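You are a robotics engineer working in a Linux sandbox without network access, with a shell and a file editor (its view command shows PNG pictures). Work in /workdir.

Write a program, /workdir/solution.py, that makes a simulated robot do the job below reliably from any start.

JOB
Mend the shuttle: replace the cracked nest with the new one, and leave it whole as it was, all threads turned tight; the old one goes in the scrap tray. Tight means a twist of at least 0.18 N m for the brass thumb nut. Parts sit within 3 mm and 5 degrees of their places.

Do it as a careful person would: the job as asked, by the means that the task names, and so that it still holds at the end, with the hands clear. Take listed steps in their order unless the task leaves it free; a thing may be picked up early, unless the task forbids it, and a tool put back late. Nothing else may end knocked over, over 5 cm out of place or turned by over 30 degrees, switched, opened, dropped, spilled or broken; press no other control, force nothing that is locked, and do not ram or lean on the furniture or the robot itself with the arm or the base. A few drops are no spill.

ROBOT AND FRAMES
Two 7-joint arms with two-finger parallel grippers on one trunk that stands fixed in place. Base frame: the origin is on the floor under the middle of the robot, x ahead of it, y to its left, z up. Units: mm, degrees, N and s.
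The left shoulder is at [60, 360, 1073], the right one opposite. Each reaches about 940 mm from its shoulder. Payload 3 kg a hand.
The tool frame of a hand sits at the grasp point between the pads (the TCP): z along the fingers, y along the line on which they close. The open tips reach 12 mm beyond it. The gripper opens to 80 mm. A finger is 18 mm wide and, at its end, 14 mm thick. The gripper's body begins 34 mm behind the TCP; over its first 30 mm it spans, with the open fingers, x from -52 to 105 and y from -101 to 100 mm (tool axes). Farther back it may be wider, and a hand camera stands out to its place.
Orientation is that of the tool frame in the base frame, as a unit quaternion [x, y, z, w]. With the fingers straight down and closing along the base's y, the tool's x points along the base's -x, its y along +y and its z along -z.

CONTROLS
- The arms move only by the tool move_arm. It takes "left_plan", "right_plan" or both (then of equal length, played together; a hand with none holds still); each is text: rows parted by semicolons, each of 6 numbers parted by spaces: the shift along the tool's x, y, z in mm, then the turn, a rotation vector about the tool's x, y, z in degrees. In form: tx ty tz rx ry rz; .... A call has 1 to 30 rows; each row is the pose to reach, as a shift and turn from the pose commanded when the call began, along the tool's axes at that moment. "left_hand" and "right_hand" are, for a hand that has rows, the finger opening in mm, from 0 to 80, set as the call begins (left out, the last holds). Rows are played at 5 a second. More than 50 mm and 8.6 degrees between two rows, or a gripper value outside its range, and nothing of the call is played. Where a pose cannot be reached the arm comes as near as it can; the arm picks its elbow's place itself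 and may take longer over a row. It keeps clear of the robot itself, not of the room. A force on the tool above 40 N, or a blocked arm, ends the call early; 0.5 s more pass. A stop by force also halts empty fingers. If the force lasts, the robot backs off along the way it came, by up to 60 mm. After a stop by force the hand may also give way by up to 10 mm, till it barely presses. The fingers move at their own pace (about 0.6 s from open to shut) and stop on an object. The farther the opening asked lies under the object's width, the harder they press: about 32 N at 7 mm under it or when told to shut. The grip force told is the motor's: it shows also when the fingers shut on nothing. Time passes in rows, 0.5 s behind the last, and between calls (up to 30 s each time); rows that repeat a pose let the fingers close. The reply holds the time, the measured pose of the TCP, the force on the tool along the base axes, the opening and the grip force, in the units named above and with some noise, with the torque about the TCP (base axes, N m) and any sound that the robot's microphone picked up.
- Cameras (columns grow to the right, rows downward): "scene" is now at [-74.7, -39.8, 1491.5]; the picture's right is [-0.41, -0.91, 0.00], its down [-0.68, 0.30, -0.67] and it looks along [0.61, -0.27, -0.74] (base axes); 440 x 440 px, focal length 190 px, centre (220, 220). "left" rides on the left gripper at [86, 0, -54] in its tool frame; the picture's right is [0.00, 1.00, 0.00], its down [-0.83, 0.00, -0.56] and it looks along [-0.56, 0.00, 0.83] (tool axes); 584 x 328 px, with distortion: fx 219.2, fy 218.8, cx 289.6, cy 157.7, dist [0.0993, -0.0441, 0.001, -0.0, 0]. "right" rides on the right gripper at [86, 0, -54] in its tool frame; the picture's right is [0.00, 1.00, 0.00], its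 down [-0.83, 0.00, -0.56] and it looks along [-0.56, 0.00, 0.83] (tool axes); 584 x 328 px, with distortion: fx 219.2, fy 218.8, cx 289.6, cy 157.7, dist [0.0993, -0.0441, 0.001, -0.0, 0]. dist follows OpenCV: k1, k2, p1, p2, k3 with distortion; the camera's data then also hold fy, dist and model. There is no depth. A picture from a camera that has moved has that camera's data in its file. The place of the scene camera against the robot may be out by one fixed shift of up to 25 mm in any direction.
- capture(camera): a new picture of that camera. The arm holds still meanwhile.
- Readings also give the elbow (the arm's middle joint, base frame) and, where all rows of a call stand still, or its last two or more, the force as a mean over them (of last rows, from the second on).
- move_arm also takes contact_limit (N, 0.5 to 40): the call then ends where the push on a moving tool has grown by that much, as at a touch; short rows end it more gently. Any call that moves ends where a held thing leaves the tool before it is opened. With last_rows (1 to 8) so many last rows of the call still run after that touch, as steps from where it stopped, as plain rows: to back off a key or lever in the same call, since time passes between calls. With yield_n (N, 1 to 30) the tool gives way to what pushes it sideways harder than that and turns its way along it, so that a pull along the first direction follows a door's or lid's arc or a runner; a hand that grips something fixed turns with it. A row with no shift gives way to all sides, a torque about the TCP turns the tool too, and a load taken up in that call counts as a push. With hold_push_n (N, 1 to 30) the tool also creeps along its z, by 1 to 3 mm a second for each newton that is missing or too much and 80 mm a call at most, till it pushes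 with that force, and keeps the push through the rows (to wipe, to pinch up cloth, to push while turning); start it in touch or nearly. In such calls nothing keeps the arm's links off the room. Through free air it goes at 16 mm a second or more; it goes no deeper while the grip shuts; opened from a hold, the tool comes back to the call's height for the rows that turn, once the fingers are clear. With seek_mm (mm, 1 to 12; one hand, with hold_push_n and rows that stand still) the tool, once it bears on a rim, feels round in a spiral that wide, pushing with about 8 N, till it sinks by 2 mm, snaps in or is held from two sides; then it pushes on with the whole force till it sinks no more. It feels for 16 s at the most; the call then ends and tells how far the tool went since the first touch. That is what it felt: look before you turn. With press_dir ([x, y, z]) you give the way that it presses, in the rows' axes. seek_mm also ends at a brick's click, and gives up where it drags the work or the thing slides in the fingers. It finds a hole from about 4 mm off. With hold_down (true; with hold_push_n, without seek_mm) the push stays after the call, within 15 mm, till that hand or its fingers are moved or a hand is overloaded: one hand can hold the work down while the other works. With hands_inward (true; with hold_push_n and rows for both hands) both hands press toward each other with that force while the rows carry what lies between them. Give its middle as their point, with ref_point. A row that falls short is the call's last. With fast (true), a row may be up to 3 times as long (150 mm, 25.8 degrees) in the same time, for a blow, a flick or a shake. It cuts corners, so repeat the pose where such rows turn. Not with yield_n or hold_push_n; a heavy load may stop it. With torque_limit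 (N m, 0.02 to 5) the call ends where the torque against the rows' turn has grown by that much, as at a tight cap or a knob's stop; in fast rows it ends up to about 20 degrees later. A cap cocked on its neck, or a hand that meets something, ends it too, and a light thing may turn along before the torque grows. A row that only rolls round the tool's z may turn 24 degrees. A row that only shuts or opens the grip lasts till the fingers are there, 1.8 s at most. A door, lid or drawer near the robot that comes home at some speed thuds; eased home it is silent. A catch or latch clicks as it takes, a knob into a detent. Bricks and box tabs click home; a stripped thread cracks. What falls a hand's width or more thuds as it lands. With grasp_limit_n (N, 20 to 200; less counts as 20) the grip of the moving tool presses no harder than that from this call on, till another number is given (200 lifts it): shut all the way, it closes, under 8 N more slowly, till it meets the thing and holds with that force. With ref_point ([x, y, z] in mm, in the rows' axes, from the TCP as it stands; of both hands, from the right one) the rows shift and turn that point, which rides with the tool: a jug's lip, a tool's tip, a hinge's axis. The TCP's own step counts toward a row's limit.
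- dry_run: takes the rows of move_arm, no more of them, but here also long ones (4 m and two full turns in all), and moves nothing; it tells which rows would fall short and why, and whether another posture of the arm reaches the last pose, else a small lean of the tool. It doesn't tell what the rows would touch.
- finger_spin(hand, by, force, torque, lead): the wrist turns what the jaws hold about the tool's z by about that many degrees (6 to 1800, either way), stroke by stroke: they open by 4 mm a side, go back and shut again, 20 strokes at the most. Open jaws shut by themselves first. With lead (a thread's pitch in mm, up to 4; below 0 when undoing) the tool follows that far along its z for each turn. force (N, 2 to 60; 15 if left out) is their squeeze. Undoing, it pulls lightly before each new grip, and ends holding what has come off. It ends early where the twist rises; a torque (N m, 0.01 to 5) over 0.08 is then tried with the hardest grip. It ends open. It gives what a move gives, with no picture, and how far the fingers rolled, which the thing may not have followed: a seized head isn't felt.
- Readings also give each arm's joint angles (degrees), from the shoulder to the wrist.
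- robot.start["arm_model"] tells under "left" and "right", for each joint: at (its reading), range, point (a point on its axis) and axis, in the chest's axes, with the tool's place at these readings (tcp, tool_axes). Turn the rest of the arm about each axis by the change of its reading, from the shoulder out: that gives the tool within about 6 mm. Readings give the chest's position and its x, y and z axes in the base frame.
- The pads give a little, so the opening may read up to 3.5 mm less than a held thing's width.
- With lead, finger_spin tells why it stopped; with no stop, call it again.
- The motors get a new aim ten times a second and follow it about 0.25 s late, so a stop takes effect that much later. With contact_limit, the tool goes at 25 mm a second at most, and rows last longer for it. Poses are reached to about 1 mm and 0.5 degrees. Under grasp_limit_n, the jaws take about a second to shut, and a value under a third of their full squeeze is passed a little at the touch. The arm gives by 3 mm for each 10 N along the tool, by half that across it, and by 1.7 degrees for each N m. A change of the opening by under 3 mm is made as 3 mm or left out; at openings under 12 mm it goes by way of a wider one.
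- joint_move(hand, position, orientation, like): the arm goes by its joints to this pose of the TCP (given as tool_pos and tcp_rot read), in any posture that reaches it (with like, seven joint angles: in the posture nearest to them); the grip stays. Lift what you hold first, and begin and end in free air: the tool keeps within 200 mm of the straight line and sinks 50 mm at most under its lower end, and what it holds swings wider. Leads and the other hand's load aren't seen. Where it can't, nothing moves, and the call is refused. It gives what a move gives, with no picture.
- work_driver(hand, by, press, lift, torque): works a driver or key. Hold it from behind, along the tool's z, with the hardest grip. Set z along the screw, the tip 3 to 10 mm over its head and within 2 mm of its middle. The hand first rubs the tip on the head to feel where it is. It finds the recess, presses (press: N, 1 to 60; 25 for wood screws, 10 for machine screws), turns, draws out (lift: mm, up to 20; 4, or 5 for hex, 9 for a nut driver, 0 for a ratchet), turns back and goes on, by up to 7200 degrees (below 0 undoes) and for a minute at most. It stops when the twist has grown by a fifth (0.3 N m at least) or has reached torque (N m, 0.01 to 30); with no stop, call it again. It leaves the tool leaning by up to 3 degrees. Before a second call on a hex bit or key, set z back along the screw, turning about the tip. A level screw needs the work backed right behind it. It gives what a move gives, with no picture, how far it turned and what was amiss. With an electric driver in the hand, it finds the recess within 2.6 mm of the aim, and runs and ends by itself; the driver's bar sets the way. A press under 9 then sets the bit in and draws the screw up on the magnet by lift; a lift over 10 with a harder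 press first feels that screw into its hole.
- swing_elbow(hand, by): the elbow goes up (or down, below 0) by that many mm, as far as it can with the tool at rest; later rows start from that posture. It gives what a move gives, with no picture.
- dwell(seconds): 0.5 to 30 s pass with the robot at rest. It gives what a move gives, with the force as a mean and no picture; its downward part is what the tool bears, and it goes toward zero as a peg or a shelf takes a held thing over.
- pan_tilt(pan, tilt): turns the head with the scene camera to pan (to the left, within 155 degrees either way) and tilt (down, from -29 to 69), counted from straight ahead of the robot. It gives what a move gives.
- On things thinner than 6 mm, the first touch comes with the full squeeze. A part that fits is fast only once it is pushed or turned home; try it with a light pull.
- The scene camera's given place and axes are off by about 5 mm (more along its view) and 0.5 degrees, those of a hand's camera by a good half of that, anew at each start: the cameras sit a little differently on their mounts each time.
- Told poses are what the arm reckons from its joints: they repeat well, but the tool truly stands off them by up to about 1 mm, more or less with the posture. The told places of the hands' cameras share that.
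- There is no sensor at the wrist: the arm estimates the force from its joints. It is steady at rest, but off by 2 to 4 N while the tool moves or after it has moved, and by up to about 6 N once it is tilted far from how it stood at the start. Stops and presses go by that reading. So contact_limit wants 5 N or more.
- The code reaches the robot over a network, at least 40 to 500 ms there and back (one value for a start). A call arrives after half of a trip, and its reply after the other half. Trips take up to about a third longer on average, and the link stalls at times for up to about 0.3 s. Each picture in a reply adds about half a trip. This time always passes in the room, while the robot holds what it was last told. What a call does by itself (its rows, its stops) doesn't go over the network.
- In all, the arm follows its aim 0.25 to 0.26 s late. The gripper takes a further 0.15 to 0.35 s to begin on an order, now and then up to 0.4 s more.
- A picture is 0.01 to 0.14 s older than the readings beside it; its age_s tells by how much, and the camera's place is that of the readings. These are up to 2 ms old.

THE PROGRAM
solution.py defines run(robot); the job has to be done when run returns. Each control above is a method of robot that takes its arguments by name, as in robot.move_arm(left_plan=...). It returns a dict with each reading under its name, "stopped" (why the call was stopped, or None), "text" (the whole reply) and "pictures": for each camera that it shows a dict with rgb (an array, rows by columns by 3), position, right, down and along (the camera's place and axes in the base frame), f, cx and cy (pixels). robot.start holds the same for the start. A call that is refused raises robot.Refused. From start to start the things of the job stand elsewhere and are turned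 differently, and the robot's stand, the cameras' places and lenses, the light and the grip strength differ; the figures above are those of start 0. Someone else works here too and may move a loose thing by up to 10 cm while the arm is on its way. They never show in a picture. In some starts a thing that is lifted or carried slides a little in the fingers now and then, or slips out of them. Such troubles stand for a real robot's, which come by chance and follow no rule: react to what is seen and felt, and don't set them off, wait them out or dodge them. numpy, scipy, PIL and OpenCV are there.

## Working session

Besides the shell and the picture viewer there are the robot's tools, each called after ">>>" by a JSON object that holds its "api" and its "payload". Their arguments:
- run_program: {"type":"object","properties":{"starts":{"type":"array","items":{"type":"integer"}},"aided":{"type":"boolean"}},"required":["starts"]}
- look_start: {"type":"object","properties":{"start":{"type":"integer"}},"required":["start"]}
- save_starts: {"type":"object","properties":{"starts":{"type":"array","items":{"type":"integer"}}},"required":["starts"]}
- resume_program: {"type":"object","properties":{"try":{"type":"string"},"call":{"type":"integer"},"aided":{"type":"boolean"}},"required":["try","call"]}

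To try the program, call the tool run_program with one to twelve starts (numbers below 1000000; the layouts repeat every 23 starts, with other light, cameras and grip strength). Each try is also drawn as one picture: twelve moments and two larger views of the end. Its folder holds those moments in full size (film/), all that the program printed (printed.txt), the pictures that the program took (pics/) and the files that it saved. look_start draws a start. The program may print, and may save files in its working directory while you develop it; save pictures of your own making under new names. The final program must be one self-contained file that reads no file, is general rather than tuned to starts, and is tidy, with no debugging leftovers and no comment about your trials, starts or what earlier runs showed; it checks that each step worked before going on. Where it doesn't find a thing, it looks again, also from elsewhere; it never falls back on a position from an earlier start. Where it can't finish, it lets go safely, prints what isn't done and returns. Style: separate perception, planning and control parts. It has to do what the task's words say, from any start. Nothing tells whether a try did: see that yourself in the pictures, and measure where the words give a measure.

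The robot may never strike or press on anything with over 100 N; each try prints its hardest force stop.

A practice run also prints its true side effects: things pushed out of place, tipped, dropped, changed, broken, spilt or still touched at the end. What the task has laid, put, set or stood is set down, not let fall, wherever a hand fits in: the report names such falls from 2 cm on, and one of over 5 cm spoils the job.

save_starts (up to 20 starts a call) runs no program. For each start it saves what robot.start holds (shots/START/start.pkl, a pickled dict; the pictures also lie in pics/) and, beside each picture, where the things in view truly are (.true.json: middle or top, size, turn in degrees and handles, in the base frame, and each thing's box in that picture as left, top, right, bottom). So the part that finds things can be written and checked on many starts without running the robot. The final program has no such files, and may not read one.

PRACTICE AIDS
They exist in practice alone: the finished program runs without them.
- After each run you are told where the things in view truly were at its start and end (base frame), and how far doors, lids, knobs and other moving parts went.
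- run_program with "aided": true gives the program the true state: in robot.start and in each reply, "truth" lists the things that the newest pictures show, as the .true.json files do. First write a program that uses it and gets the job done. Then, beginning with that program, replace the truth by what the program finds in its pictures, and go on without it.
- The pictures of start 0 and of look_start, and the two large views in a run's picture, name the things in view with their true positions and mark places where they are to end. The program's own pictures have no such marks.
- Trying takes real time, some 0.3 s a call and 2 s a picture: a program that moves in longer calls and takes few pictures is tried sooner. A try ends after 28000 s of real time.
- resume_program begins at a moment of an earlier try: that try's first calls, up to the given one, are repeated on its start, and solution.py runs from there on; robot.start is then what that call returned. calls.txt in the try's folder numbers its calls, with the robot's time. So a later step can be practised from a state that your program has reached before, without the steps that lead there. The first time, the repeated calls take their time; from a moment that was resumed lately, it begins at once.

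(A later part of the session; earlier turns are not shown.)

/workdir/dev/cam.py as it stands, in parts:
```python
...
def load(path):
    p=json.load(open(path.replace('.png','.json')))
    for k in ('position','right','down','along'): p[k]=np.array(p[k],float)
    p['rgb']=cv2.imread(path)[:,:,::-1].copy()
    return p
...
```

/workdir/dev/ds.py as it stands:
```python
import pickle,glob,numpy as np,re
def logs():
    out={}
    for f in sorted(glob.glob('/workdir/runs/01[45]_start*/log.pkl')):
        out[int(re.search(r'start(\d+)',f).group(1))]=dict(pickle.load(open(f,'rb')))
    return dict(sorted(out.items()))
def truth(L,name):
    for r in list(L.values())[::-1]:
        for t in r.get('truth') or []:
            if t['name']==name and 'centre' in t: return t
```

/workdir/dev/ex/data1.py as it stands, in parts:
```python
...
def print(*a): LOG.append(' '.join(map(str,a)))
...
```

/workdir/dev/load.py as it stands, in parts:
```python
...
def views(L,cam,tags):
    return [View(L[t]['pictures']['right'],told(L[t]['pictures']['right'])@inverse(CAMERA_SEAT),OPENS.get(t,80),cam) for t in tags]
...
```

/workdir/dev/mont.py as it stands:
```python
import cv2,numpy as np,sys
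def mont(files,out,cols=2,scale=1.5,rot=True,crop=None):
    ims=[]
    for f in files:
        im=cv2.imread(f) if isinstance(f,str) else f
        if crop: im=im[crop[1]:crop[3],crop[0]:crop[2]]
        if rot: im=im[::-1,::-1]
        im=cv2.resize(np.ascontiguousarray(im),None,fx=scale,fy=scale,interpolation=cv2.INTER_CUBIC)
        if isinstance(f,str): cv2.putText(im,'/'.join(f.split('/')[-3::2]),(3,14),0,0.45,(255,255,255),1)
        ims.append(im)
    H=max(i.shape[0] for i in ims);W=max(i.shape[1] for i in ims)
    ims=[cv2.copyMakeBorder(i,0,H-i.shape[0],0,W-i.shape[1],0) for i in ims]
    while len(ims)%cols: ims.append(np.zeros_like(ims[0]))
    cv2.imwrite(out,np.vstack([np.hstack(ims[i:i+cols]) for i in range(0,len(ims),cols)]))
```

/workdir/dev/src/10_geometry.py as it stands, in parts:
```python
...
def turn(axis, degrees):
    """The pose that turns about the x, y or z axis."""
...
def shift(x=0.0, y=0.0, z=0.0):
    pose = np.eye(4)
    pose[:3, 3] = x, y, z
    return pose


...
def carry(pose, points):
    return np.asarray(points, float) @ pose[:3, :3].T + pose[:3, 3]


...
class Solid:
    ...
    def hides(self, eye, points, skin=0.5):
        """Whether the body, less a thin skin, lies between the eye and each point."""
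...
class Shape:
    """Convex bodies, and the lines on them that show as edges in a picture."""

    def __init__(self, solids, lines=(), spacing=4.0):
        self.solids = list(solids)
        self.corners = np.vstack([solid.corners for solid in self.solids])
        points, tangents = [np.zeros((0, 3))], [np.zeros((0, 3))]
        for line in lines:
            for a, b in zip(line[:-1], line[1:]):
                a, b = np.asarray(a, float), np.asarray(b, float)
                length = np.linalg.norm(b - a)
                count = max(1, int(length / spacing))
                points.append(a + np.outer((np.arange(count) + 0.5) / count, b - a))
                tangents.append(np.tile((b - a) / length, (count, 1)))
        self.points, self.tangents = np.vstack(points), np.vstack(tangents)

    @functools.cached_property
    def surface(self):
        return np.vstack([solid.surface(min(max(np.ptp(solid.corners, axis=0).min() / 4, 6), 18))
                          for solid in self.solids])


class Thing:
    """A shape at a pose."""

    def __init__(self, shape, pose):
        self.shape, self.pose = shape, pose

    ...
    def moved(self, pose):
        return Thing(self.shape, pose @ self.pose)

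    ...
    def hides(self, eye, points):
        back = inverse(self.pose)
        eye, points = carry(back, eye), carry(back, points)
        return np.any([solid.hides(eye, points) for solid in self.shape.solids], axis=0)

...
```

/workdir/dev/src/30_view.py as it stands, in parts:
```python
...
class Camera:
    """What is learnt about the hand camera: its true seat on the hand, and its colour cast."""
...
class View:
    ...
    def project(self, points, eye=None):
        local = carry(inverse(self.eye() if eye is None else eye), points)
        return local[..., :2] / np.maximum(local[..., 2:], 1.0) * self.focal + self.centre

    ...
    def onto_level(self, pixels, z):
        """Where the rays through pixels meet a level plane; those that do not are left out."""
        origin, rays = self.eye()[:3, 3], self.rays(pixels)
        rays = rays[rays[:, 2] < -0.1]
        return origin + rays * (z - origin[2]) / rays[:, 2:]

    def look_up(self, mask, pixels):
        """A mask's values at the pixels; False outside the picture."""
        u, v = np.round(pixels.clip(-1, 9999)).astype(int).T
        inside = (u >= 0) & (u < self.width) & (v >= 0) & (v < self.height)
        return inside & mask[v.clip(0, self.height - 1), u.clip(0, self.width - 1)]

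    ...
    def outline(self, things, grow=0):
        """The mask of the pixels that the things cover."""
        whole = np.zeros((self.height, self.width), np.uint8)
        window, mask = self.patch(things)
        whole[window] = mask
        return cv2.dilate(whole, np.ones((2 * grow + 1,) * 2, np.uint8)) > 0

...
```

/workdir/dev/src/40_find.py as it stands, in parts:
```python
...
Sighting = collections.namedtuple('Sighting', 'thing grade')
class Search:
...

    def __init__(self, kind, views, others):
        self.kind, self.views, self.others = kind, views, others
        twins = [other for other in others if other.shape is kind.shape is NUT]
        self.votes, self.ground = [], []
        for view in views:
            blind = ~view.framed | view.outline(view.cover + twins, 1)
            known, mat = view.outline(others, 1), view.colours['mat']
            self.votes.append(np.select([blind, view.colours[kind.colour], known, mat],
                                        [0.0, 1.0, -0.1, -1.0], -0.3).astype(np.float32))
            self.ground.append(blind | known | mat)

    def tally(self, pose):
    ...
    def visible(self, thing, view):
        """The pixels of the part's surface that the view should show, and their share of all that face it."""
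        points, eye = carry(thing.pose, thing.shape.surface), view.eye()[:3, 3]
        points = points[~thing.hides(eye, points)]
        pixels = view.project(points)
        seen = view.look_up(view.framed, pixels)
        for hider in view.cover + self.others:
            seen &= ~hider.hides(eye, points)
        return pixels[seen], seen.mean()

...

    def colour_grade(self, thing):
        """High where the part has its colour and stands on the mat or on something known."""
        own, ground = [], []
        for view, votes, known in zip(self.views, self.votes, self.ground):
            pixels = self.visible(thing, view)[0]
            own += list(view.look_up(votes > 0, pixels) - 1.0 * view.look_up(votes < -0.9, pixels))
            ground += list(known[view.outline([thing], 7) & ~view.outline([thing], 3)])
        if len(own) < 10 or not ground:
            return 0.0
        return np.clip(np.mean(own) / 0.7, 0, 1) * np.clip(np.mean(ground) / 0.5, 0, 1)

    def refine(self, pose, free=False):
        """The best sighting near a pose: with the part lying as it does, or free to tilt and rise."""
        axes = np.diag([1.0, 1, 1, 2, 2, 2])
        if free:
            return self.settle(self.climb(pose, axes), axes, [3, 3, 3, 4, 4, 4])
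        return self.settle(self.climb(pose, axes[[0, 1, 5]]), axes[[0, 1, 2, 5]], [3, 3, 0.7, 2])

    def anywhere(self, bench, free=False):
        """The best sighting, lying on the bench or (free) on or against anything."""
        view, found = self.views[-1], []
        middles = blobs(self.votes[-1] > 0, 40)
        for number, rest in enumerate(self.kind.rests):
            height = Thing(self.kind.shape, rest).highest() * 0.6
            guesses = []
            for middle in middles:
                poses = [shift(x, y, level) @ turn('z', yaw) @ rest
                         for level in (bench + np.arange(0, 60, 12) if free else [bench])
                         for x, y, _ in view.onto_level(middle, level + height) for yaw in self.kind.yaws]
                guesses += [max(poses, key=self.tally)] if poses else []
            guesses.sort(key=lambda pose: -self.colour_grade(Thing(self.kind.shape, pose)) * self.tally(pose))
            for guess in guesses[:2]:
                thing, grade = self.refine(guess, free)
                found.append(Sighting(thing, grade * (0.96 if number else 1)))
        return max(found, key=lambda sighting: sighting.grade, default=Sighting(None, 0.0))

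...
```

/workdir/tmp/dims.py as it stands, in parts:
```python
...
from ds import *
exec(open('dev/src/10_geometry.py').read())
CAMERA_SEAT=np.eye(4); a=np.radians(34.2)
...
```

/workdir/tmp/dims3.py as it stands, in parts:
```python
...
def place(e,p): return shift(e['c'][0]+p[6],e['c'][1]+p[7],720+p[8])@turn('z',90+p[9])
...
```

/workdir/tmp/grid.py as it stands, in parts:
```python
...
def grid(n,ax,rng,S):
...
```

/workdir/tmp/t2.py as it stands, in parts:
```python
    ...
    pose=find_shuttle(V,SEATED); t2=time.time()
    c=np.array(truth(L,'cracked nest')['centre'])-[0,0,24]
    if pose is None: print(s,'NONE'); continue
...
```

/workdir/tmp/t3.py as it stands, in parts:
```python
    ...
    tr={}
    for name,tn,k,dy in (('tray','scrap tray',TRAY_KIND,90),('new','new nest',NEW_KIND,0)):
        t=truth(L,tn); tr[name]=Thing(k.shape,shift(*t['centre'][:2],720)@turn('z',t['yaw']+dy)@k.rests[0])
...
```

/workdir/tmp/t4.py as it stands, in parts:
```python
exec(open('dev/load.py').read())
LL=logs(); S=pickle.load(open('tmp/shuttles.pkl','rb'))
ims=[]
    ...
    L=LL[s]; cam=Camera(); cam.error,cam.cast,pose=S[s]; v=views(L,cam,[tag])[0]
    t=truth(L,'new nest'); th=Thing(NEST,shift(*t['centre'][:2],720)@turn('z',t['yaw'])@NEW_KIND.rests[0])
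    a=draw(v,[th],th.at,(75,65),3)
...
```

View /workdir/tmp/m0.png

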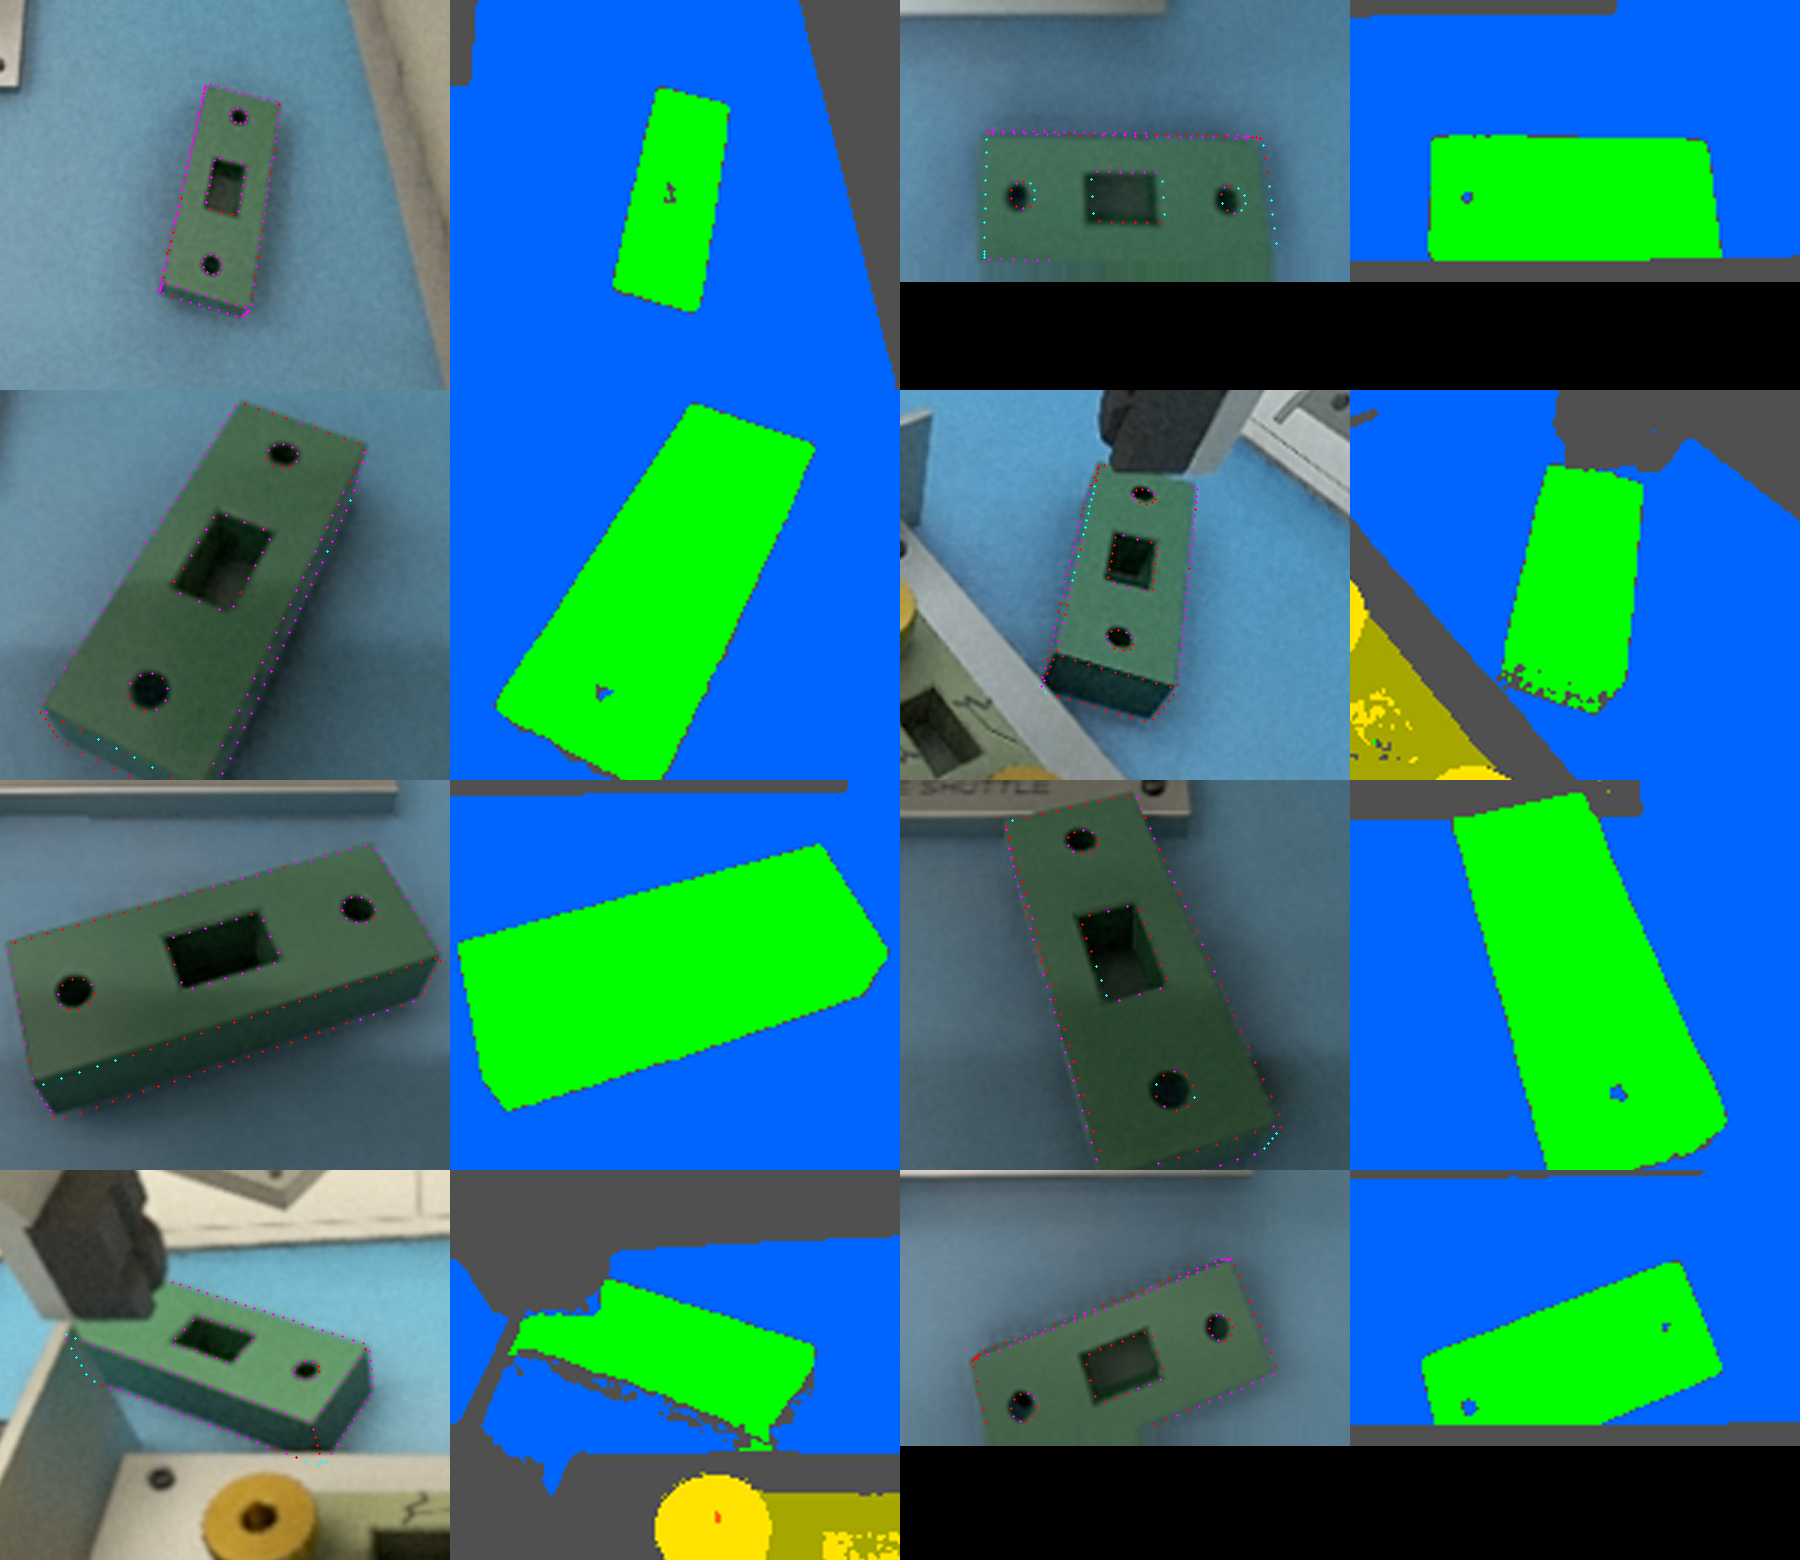

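```bash
cd /workdir && python3 - <<'E'
s=open('dev/src/10_geometry.py').read()
s=s.replace('''    @functools.cached_property
    def surface(self):
        return np.vstack([solid.surface(min(max(np.ptp(solid.corners, axis=0).min() / 4, 6), 18))
                          for solid in self.solids])
''','''    @functools.cached_property
    def surface(self):
        return np.vstack([solid.surface(np.clip(np.ptp(solid.corners, axis=0).min() / 4, 6, 18))
                          for solid in self.solids])

    @functools.cached_property
    def core(self):
        """Points that lie well inside the shape's outline from any side."""
        return np.vstack([0.75 * solid.surface(np.ptp(solid.corners, axis=0).max() / 12) + 0.25 * solid.corners.mean(0)
                          for solid in self.solids])
''')
open('dev/src/10_geometry.py','w').write(s)
s=open('dev/src/40_find.py').read()
s=s.replace('''        """The pixels of the part's surface that the view should show, and their share of all that face it."""
        points, eye = carry(thing.pose, thing.shape.surface), view.eye()[:3, 3]
        points = points[~thing.hides(eye, points)]
''','''        """Pixels in which the view should show the part, and how much of it is in sight."""
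        points, eye = carry(thing.pose, thing.shape.core), view.eye()[:3, 3]
''')
s=s.replace('''    def __init__(self, kind, views, others):
        self.kind, self.views, self.others = kind, views, others
''','''    def __init__(self, kind, views, others, room):
        self.kind, self.views, self.others, self.room = kind, views, others, room
''')
s=s.replace("self.votes, self.ground = [], []","self.votes = []").replace("            self.ground.append(blind | known | mat)\n","")
a=s.index('    def colour_grade'); b=s.index('    def refine')
s=s[:a]+'''    def colour_grade(self, thing):
        """High where the views show the part's colour at its place."""
        own = np.concatenate([view.look_up(votes > 0, self.visible(thing, view)[0])
                              for view, votes in zip(self.views, self.votes)])
        return min(own.mean() / 0.7, 1.0) if len(own) > 0.2 * len(thing.shape.core) else 0.0

'''+s[b:]
s=s.replace('''    def anywhere(self, bench, free=False):''','''    def anywhere(self, free=False):''')
s=s.replace('''        view, found = self.views[-1], []
''','''        view, bench, found = self.views[-1], self.room.bench, []
''')
s=s.replace('''                guesses += [max(poses, key=self.tally)] if poses else []
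''','''                poses = [pose for pose in poses if self.room.bears(Thing(self.kind.shape, pose))]
                guesses += [max(poses, key=self.tally)] if poses else []
''')
s=s.replace('''                found.append(Sighting(thing, grade * (0.96 if number else 1)))
''','''                if self.room.bears(thing):
                    found.append(Sighting(thing, grade * (0.95 if number else 1)))
''')
open('dev/src/40_find.py','w').write(s)
E
cat > dev/src/45_room.py <<'E'


# =============================================================================
# Perception: the free room over the bench
# =============================================================================

def mat_mask(view, things):
    """The large patches of bare mat in a view."""
    mat = view.colours['mat'] & ~view.outline(things + view.cover, 1)
    mat = cv2.morphologyEx(mat.astype(np.uint8), cv2.MORPH_OPEN, np.ones((3, 3), np.uint8))
    _, labels, stats, _ = cv2.connectedComponentsWithStats(mat)
    areas = np.r_[0, stats[1:, cv2.CC_STAT_AREA]]
    return (areas > max(0.03 * areas.max(), 300))[labels]


class Room:
    """A map of what stands on the bench besides the known things.

    Wherever a view shows the mat, nothing is in the way of that ray. What stands
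    behind the mat is taken to lean back no less than the instruction card, a wall
    rises at the mat's right edge, and all else that was not seen counts as taken.
    """

    CELL, CARD_SLOPE = 6.0, 2.75

    def __init__(self, views, things, centre):
        self.bench = centre[2]
        self.origin = centre - [330, 480, 0]
        self.grid = self.origin + self.CELL * np.moveaxis(np.indices((125, 160, 56)), 0, -1)
        self.wall = self._find_wall(views, things, centre)
        heights = self._carve(views, things)
        bare = ndimage.binary_closing(heights == 0, iterations=2)
        self.to_bare = ndimage.distance_transform_edt(~bare, self.CELL)
        self.to_clutter = ndimage.distance_transform_edt(bare, self.CELL)

        x = self.grid[:, :, 0, 0]
        first, last = np.where(bare, x, np.inf).min(0), np.where(bare, x, -np.inf).max(0)
        heights = np.where(x > last, np.minimum(heights, self.CARD_SLOPE * (x - last)), heights)
        front = np.percentile(first[np.isfinite(first)], 50)
        heights[bare | (x < front + self.CELL) | (self.wall_gap(self.grid[:, :, 0]) < MAT_RIM + 2 * self.CELL)] = 0
        self.heights = heights
        taken = self.grid[..., 2] - self.bench + self.CELL <= heights[..., None]
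        self.gaps = (ndimage.distance_transform_edt(~taken, self.CELL) - self.CELL).astype(np.float32)

    def _find_wall(self, views, things, centre):
        """The wall's plane, from the longest edge of the mat's outline that faces right."""
        rim = np.vstack([view.onto_level(np.argwhere(mat_mask(view, things))[:, ::-1], self.bench) for view in views])
        rim = rim[np.abs(rim - centre).max(1) < 480, :2]
        hull = ConvexHull(rim)
        lengths = np.linalg.norm(np.diff(rim[hull.simplices], axis=1)[:, 0], axis=1)
        edge = hull.equations[np.argmax(lengths * (hull.equations[:, 1] < -0.8))]
        return np.r_[-edge[:2], 0, MAT_RIM - edge[2]]

    def _carve(self, views, things):
        """For each cell, the height from which the views show it to be free."""
        points = self.grid.reshape(-1, 3)
        free, hidden, foreign = np.zeros((3, len(points)), bool)
        for view in views:
            pixels = view.project(points)
            mat, known = mat_mask(view, things), view.outline(things, 3)
            free |= view.look_up(mat, pixels)
            hidden |= view.look_up(known, pixels)
            foreign |= view.look_up(view.framed & ~mat & ~known & ~view.outline(view.cover, 4), pixels)
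        free = (free | hidden & ~foreign).reshape(self.grid.shape[:3])
        return np.where(free.any(2), self.CELL * free.argmax(2), np.inf)

    def _read(self, table, points):
        cells = np.round((points - self.origin)[..., :table.ndim] / self.CELL).astype(int)
        return table[tuple(np.moveaxis(cells.clip(0, np.array(table.shape) - 1), -1, 0))]

    def wall_gap(self, points):
        return points @ self.wall[:3] + self.wall[3]

    def gap(self, points):
        """Distance of the points from the wall and from what stands on the bench."""
        return np.minimum(self._read(self.gaps, points), self.wall_gap(points))

    def bears(self, thing):
        """Whether a thing is over the mat, unlike what is printed on the card or lies beyond the bench."""
        return np.median(self._read(self.to_bare, carry(thing.pose, thing.shape.corners))) < 16

    def bare_radius(self, points):
        """How far the mat is bare round the points, known things aside."""
        return self._read(self.to_clutter, points)
E
cat > tmp/t5.py <<'E'
exec(open('dev/load.py').read())
LL=logs(); S=pickle.load(open('tmp/shuttles.pkl','rb'))
SEATED=[Thing(NEST,NEST_SEAT)]+[Thing(NUT,s) for s in NUT_SEATS]
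ims=[]; R={}
for s,L in LL.items():
    cam=Camera(); cam.error,cam.cast,pose=S[s]; V=views(L,cam,['s1','s2','s3','sh0','sh60'])
    base=[Thing(SHUTTLE,pose)]+[t.moved(pose) for t in SEATED]
    tr={}
    for name,tn,k,dy in (('tray','scrap tray',TRAY_KIND,90),('new','new nest',NEW_KIND,0)):
        t=truth(L,tn); tr[name]=Thing(k.shape,shift(*t['centre'][:2],720)@turn('z',t['yaw']+dy)@k.rests[0])
    t0=time.time(); r0=Room(V,base,pose[:3,3]); r=Room(V,base+list(tr.values()),pose[:3,3]); 
    c=truth(L,'cracked nest')['centre']
    print(s,'wall',r.wall,'gap at true wall',[round(float(r.wall_gap(np.array([x,c[1]-296,0]))),1) for x in (100,600,900)],[r0.bears(t) for t in tr.values()],'%.1fs'%(time.time()-t0), truth(L,'leaflet'))
    im=cv2.applyColorMap((np.sqrt(r.heights.clip(0,300)/300)*255).astype(np.uint8),cv2.COLORMAP_JET); im=cv2.resize(im,None,fx=3,fy=3,interpolation=cv2.INTER_NEAREST)
    for th in base+list(tr.values()):
        for so in th.shape.solids:
            p=((carry(th.pose,so.corners)-r.origin)[:,1::-1]/6*3+1).astype(np.int32); cv2.polylines(im,[cv2.convexHull(p)],True,(255,255,255))
    im=np.ascontiguousarray(im[::-1,::-1]); cv2.putText(im,str(s),(5,20),0,.7,(255,255,255),2); ims.append(im)
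    del r.grid,r0.grid; R[s]=(r0.__dict__,r.__dict__,{n:t.pose for n,t in tr.items()})
pickle.dump(R,open('tmp/rooms.pkl','wb'))
mont(ims,'tmp/m0.png',cols=4,scale=1,rot=False)
E
python3 tmp/t5.py
```

```text
0 wall [  0.     1.     0.   533.34] gap at true wall [-7.4, -6.2, -5.4] [np.True_, np.True_] 3.3s {'name': 'leaflet', 'centre': [1034.0, -202.0, 853.0], 'size': [420.0, 193.0, 265.0], 'yaw': -72.0, 'tilt': 0, 'foot_top_z': [720.0, 985.0]}
1 wall [  0.    1.    0.  533.1] gap at true wall [-7.5, -5.7, -4.7] [np.True_, np.True_] 3.5s {'name': 'leaflet', 'centre': [1078.0, -190.0, 853.0], 'size': [420.0, 193.0, 265.0], 'yaw': -102.0, 'tilt': 0, 'foot_top_z': [720.0, 985.0]}
3 wall [  0.     1.     0.   582.04] gap at true wall [-8.6, -6.8, -5.8] [np.True_, np.True_] 3.1s {'name': 'leaflet', 'centre': [1043.0, -235.0, 853.0], 'size': [420.0, 193.0, 265.0], 'yaw': -109.0, 'tilt': 0, 'foot_top_z': [720.0, 985.0]}
4 wall [  0.     1.     0.   582.29] gap at true wall [-8.3, -6.4, -5.2] [np.True_, np.True_] 3.0s {'name': 'leaflet', 'centre': [1049.0, -284.0, 853.0], 'size': [420.0, 193.0, 265.0], 'yaw': -85.0, 'tilt': 0, 'foot_top_z': [720.0, 985.0]}
6 wall [  0.     1.     0.   582.28] gap at true wall [-8.4, -6.6, -5.6] [np.True_, np.True_] 3.0s {'name': 'leaflet', 'centre': [1039.0, -353.0, 853.0], 'size': [420.0, 193.0, 265.0], 'yaw': -86.0, 'tilt': 0, 'foot_top_z': [720.0, 985.0]}
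9 wall [  0.     1.     0.   533.89] gap at true wall [-6.8, -5.0, -4.0] [np.True_, np.True_] 3.1s {'name': 'leaflet', 'centre': [1022.0, -214.0, 853.0], 'size': [420.0, 193.0, 265.0], 'yaw': -79.0, 'tilt': 0, 'foot_top_z': [720.0, 985.0]}
10 wall [  0.     1.     0.   533.32] gap at true wall [-7.4, -6.0, -5.2] [np.True_, np.True_] 3.1s {'name': 'leaflet', 'centre': [1065.0, -172.0, 853.0], 'size': [420.0, 193.0, 265.0], 'yaw': -81.0, 'tilt': 0, 'foot_top_z': [720.0, 985.0]}
11 wall [  0.01   1.     0.   531.06] gap at true wall [-9.4, -6.7, -5.0] [np.True_, np.True_] 3.0s {'name': 'leaflet', 'centre': [1076.0, -247.0, 853.0], 'size': [420.0, 193.0, 265.0], 'yaw': -93.0, 'tilt': 0, 'foot_top_z': [720.0, 985.0]}
12 wall [  0.     1.     0.   533.85] gap at true wall [-6.9, -5.4, -4.5] [np.True_, np.True_] 2.9s {'name': 'leaflet', 'centre': [1094.0, -158.0, 853.0], 'size': [420.0, 193.0, 265.0], 'yaw': -87.0, 'tilt': 0, 'foot_top_z': [720.0, 985.0]}
15 wall [  0.     1.     0.   532.98] gap at true wall [-7.8, -6.5, -5.7] [np.True_, np.True_] 3.0s {'name': 'leaflet', 'centre': [1097.0, -145.0, 853.0], 'size': [420.0, 193.0, 265.0], 'yaw': -93.0, 'tilt': 0, 'foot_top_z': [720.0, 985.0]}
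17 wall [  0.01   1.     0.   532.98] gap at true wall [-7.5, -4.7, -3.1] [np.True_, np.True_] 3.0s {'name': 'leaflet', 'centre': [1065.0, -186.0, 853.0], 'size': [420.0, 193.0, 265.0], 'yaw': -90.0, 'tilt': 0, 'foot_top_z': [720.0, 985.0]}
19 wall [  0.   1.   0. 533.] gap at true wall [-7.9, -7.5, -7.3] [np.True_, np.True_] 2.9s {'name': 'leaflet', 'centre': [1048.0, -234.0, 853.0], 'size': [420.0, 193.0, 265.0], 'yaw': -96.0, 'tilt': 0, 'foot_top_z': [720.0, 985.0]}
```

View /workdir/tmp/m0.png

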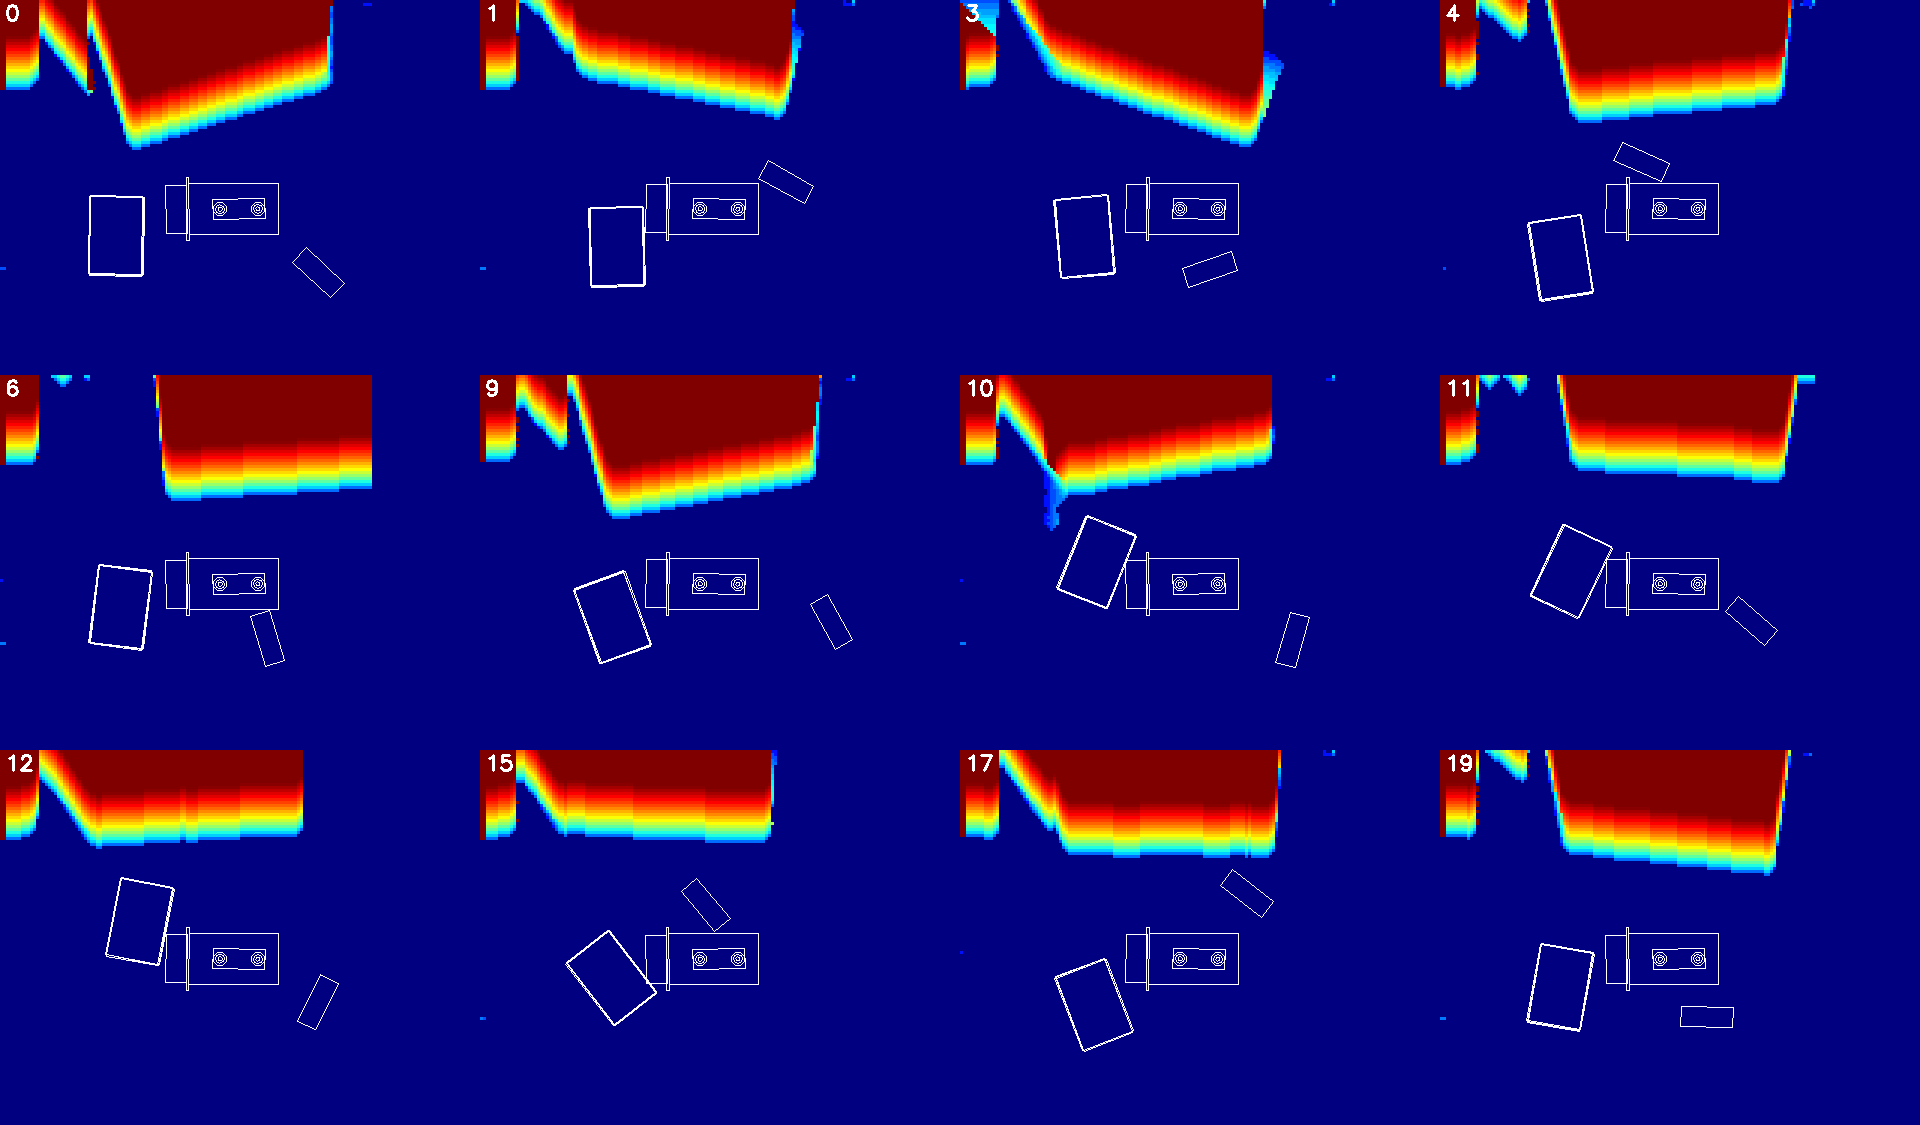

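```bash
cd /workdir && cat > tmp/t6.py <<'E'
exec(open('dev/load.py').read())
LL=logs(); S=pickle.load(open('tmp/shuttles.pkl','rb'))
ims=[]
for s,tag in ((0,'s1'),(3,'s1'),(10,'s1'),(15,'s1'),(12,'s3'),(6,'s2'),(19,'s1'),(4,'sh0'),(11,'sh60')):
    L=LL[s]; cam=Camera(); cam.error,cam.cast,pose=S[s]; v=views(L,cam,[tag])[0]
    m=v.colours['mat']; b=v.smooth[...,2]; r=b/np.median(b[m])
    im=cv2.applyColorMap((r.clip(0,1.25)*200).astype(np.uint8),cv2.COLORMAP_JET); im[~m]=v.rgb[~m][:,::-1]
    im[m&(r<.62)]=(255,0,255)
    ims.append(im)
mont(ims,'tmp/m0.png',cols=3,scale=1.1,rot=True)
E
python3 tmp/t6.py
```

```text
(no output)
```

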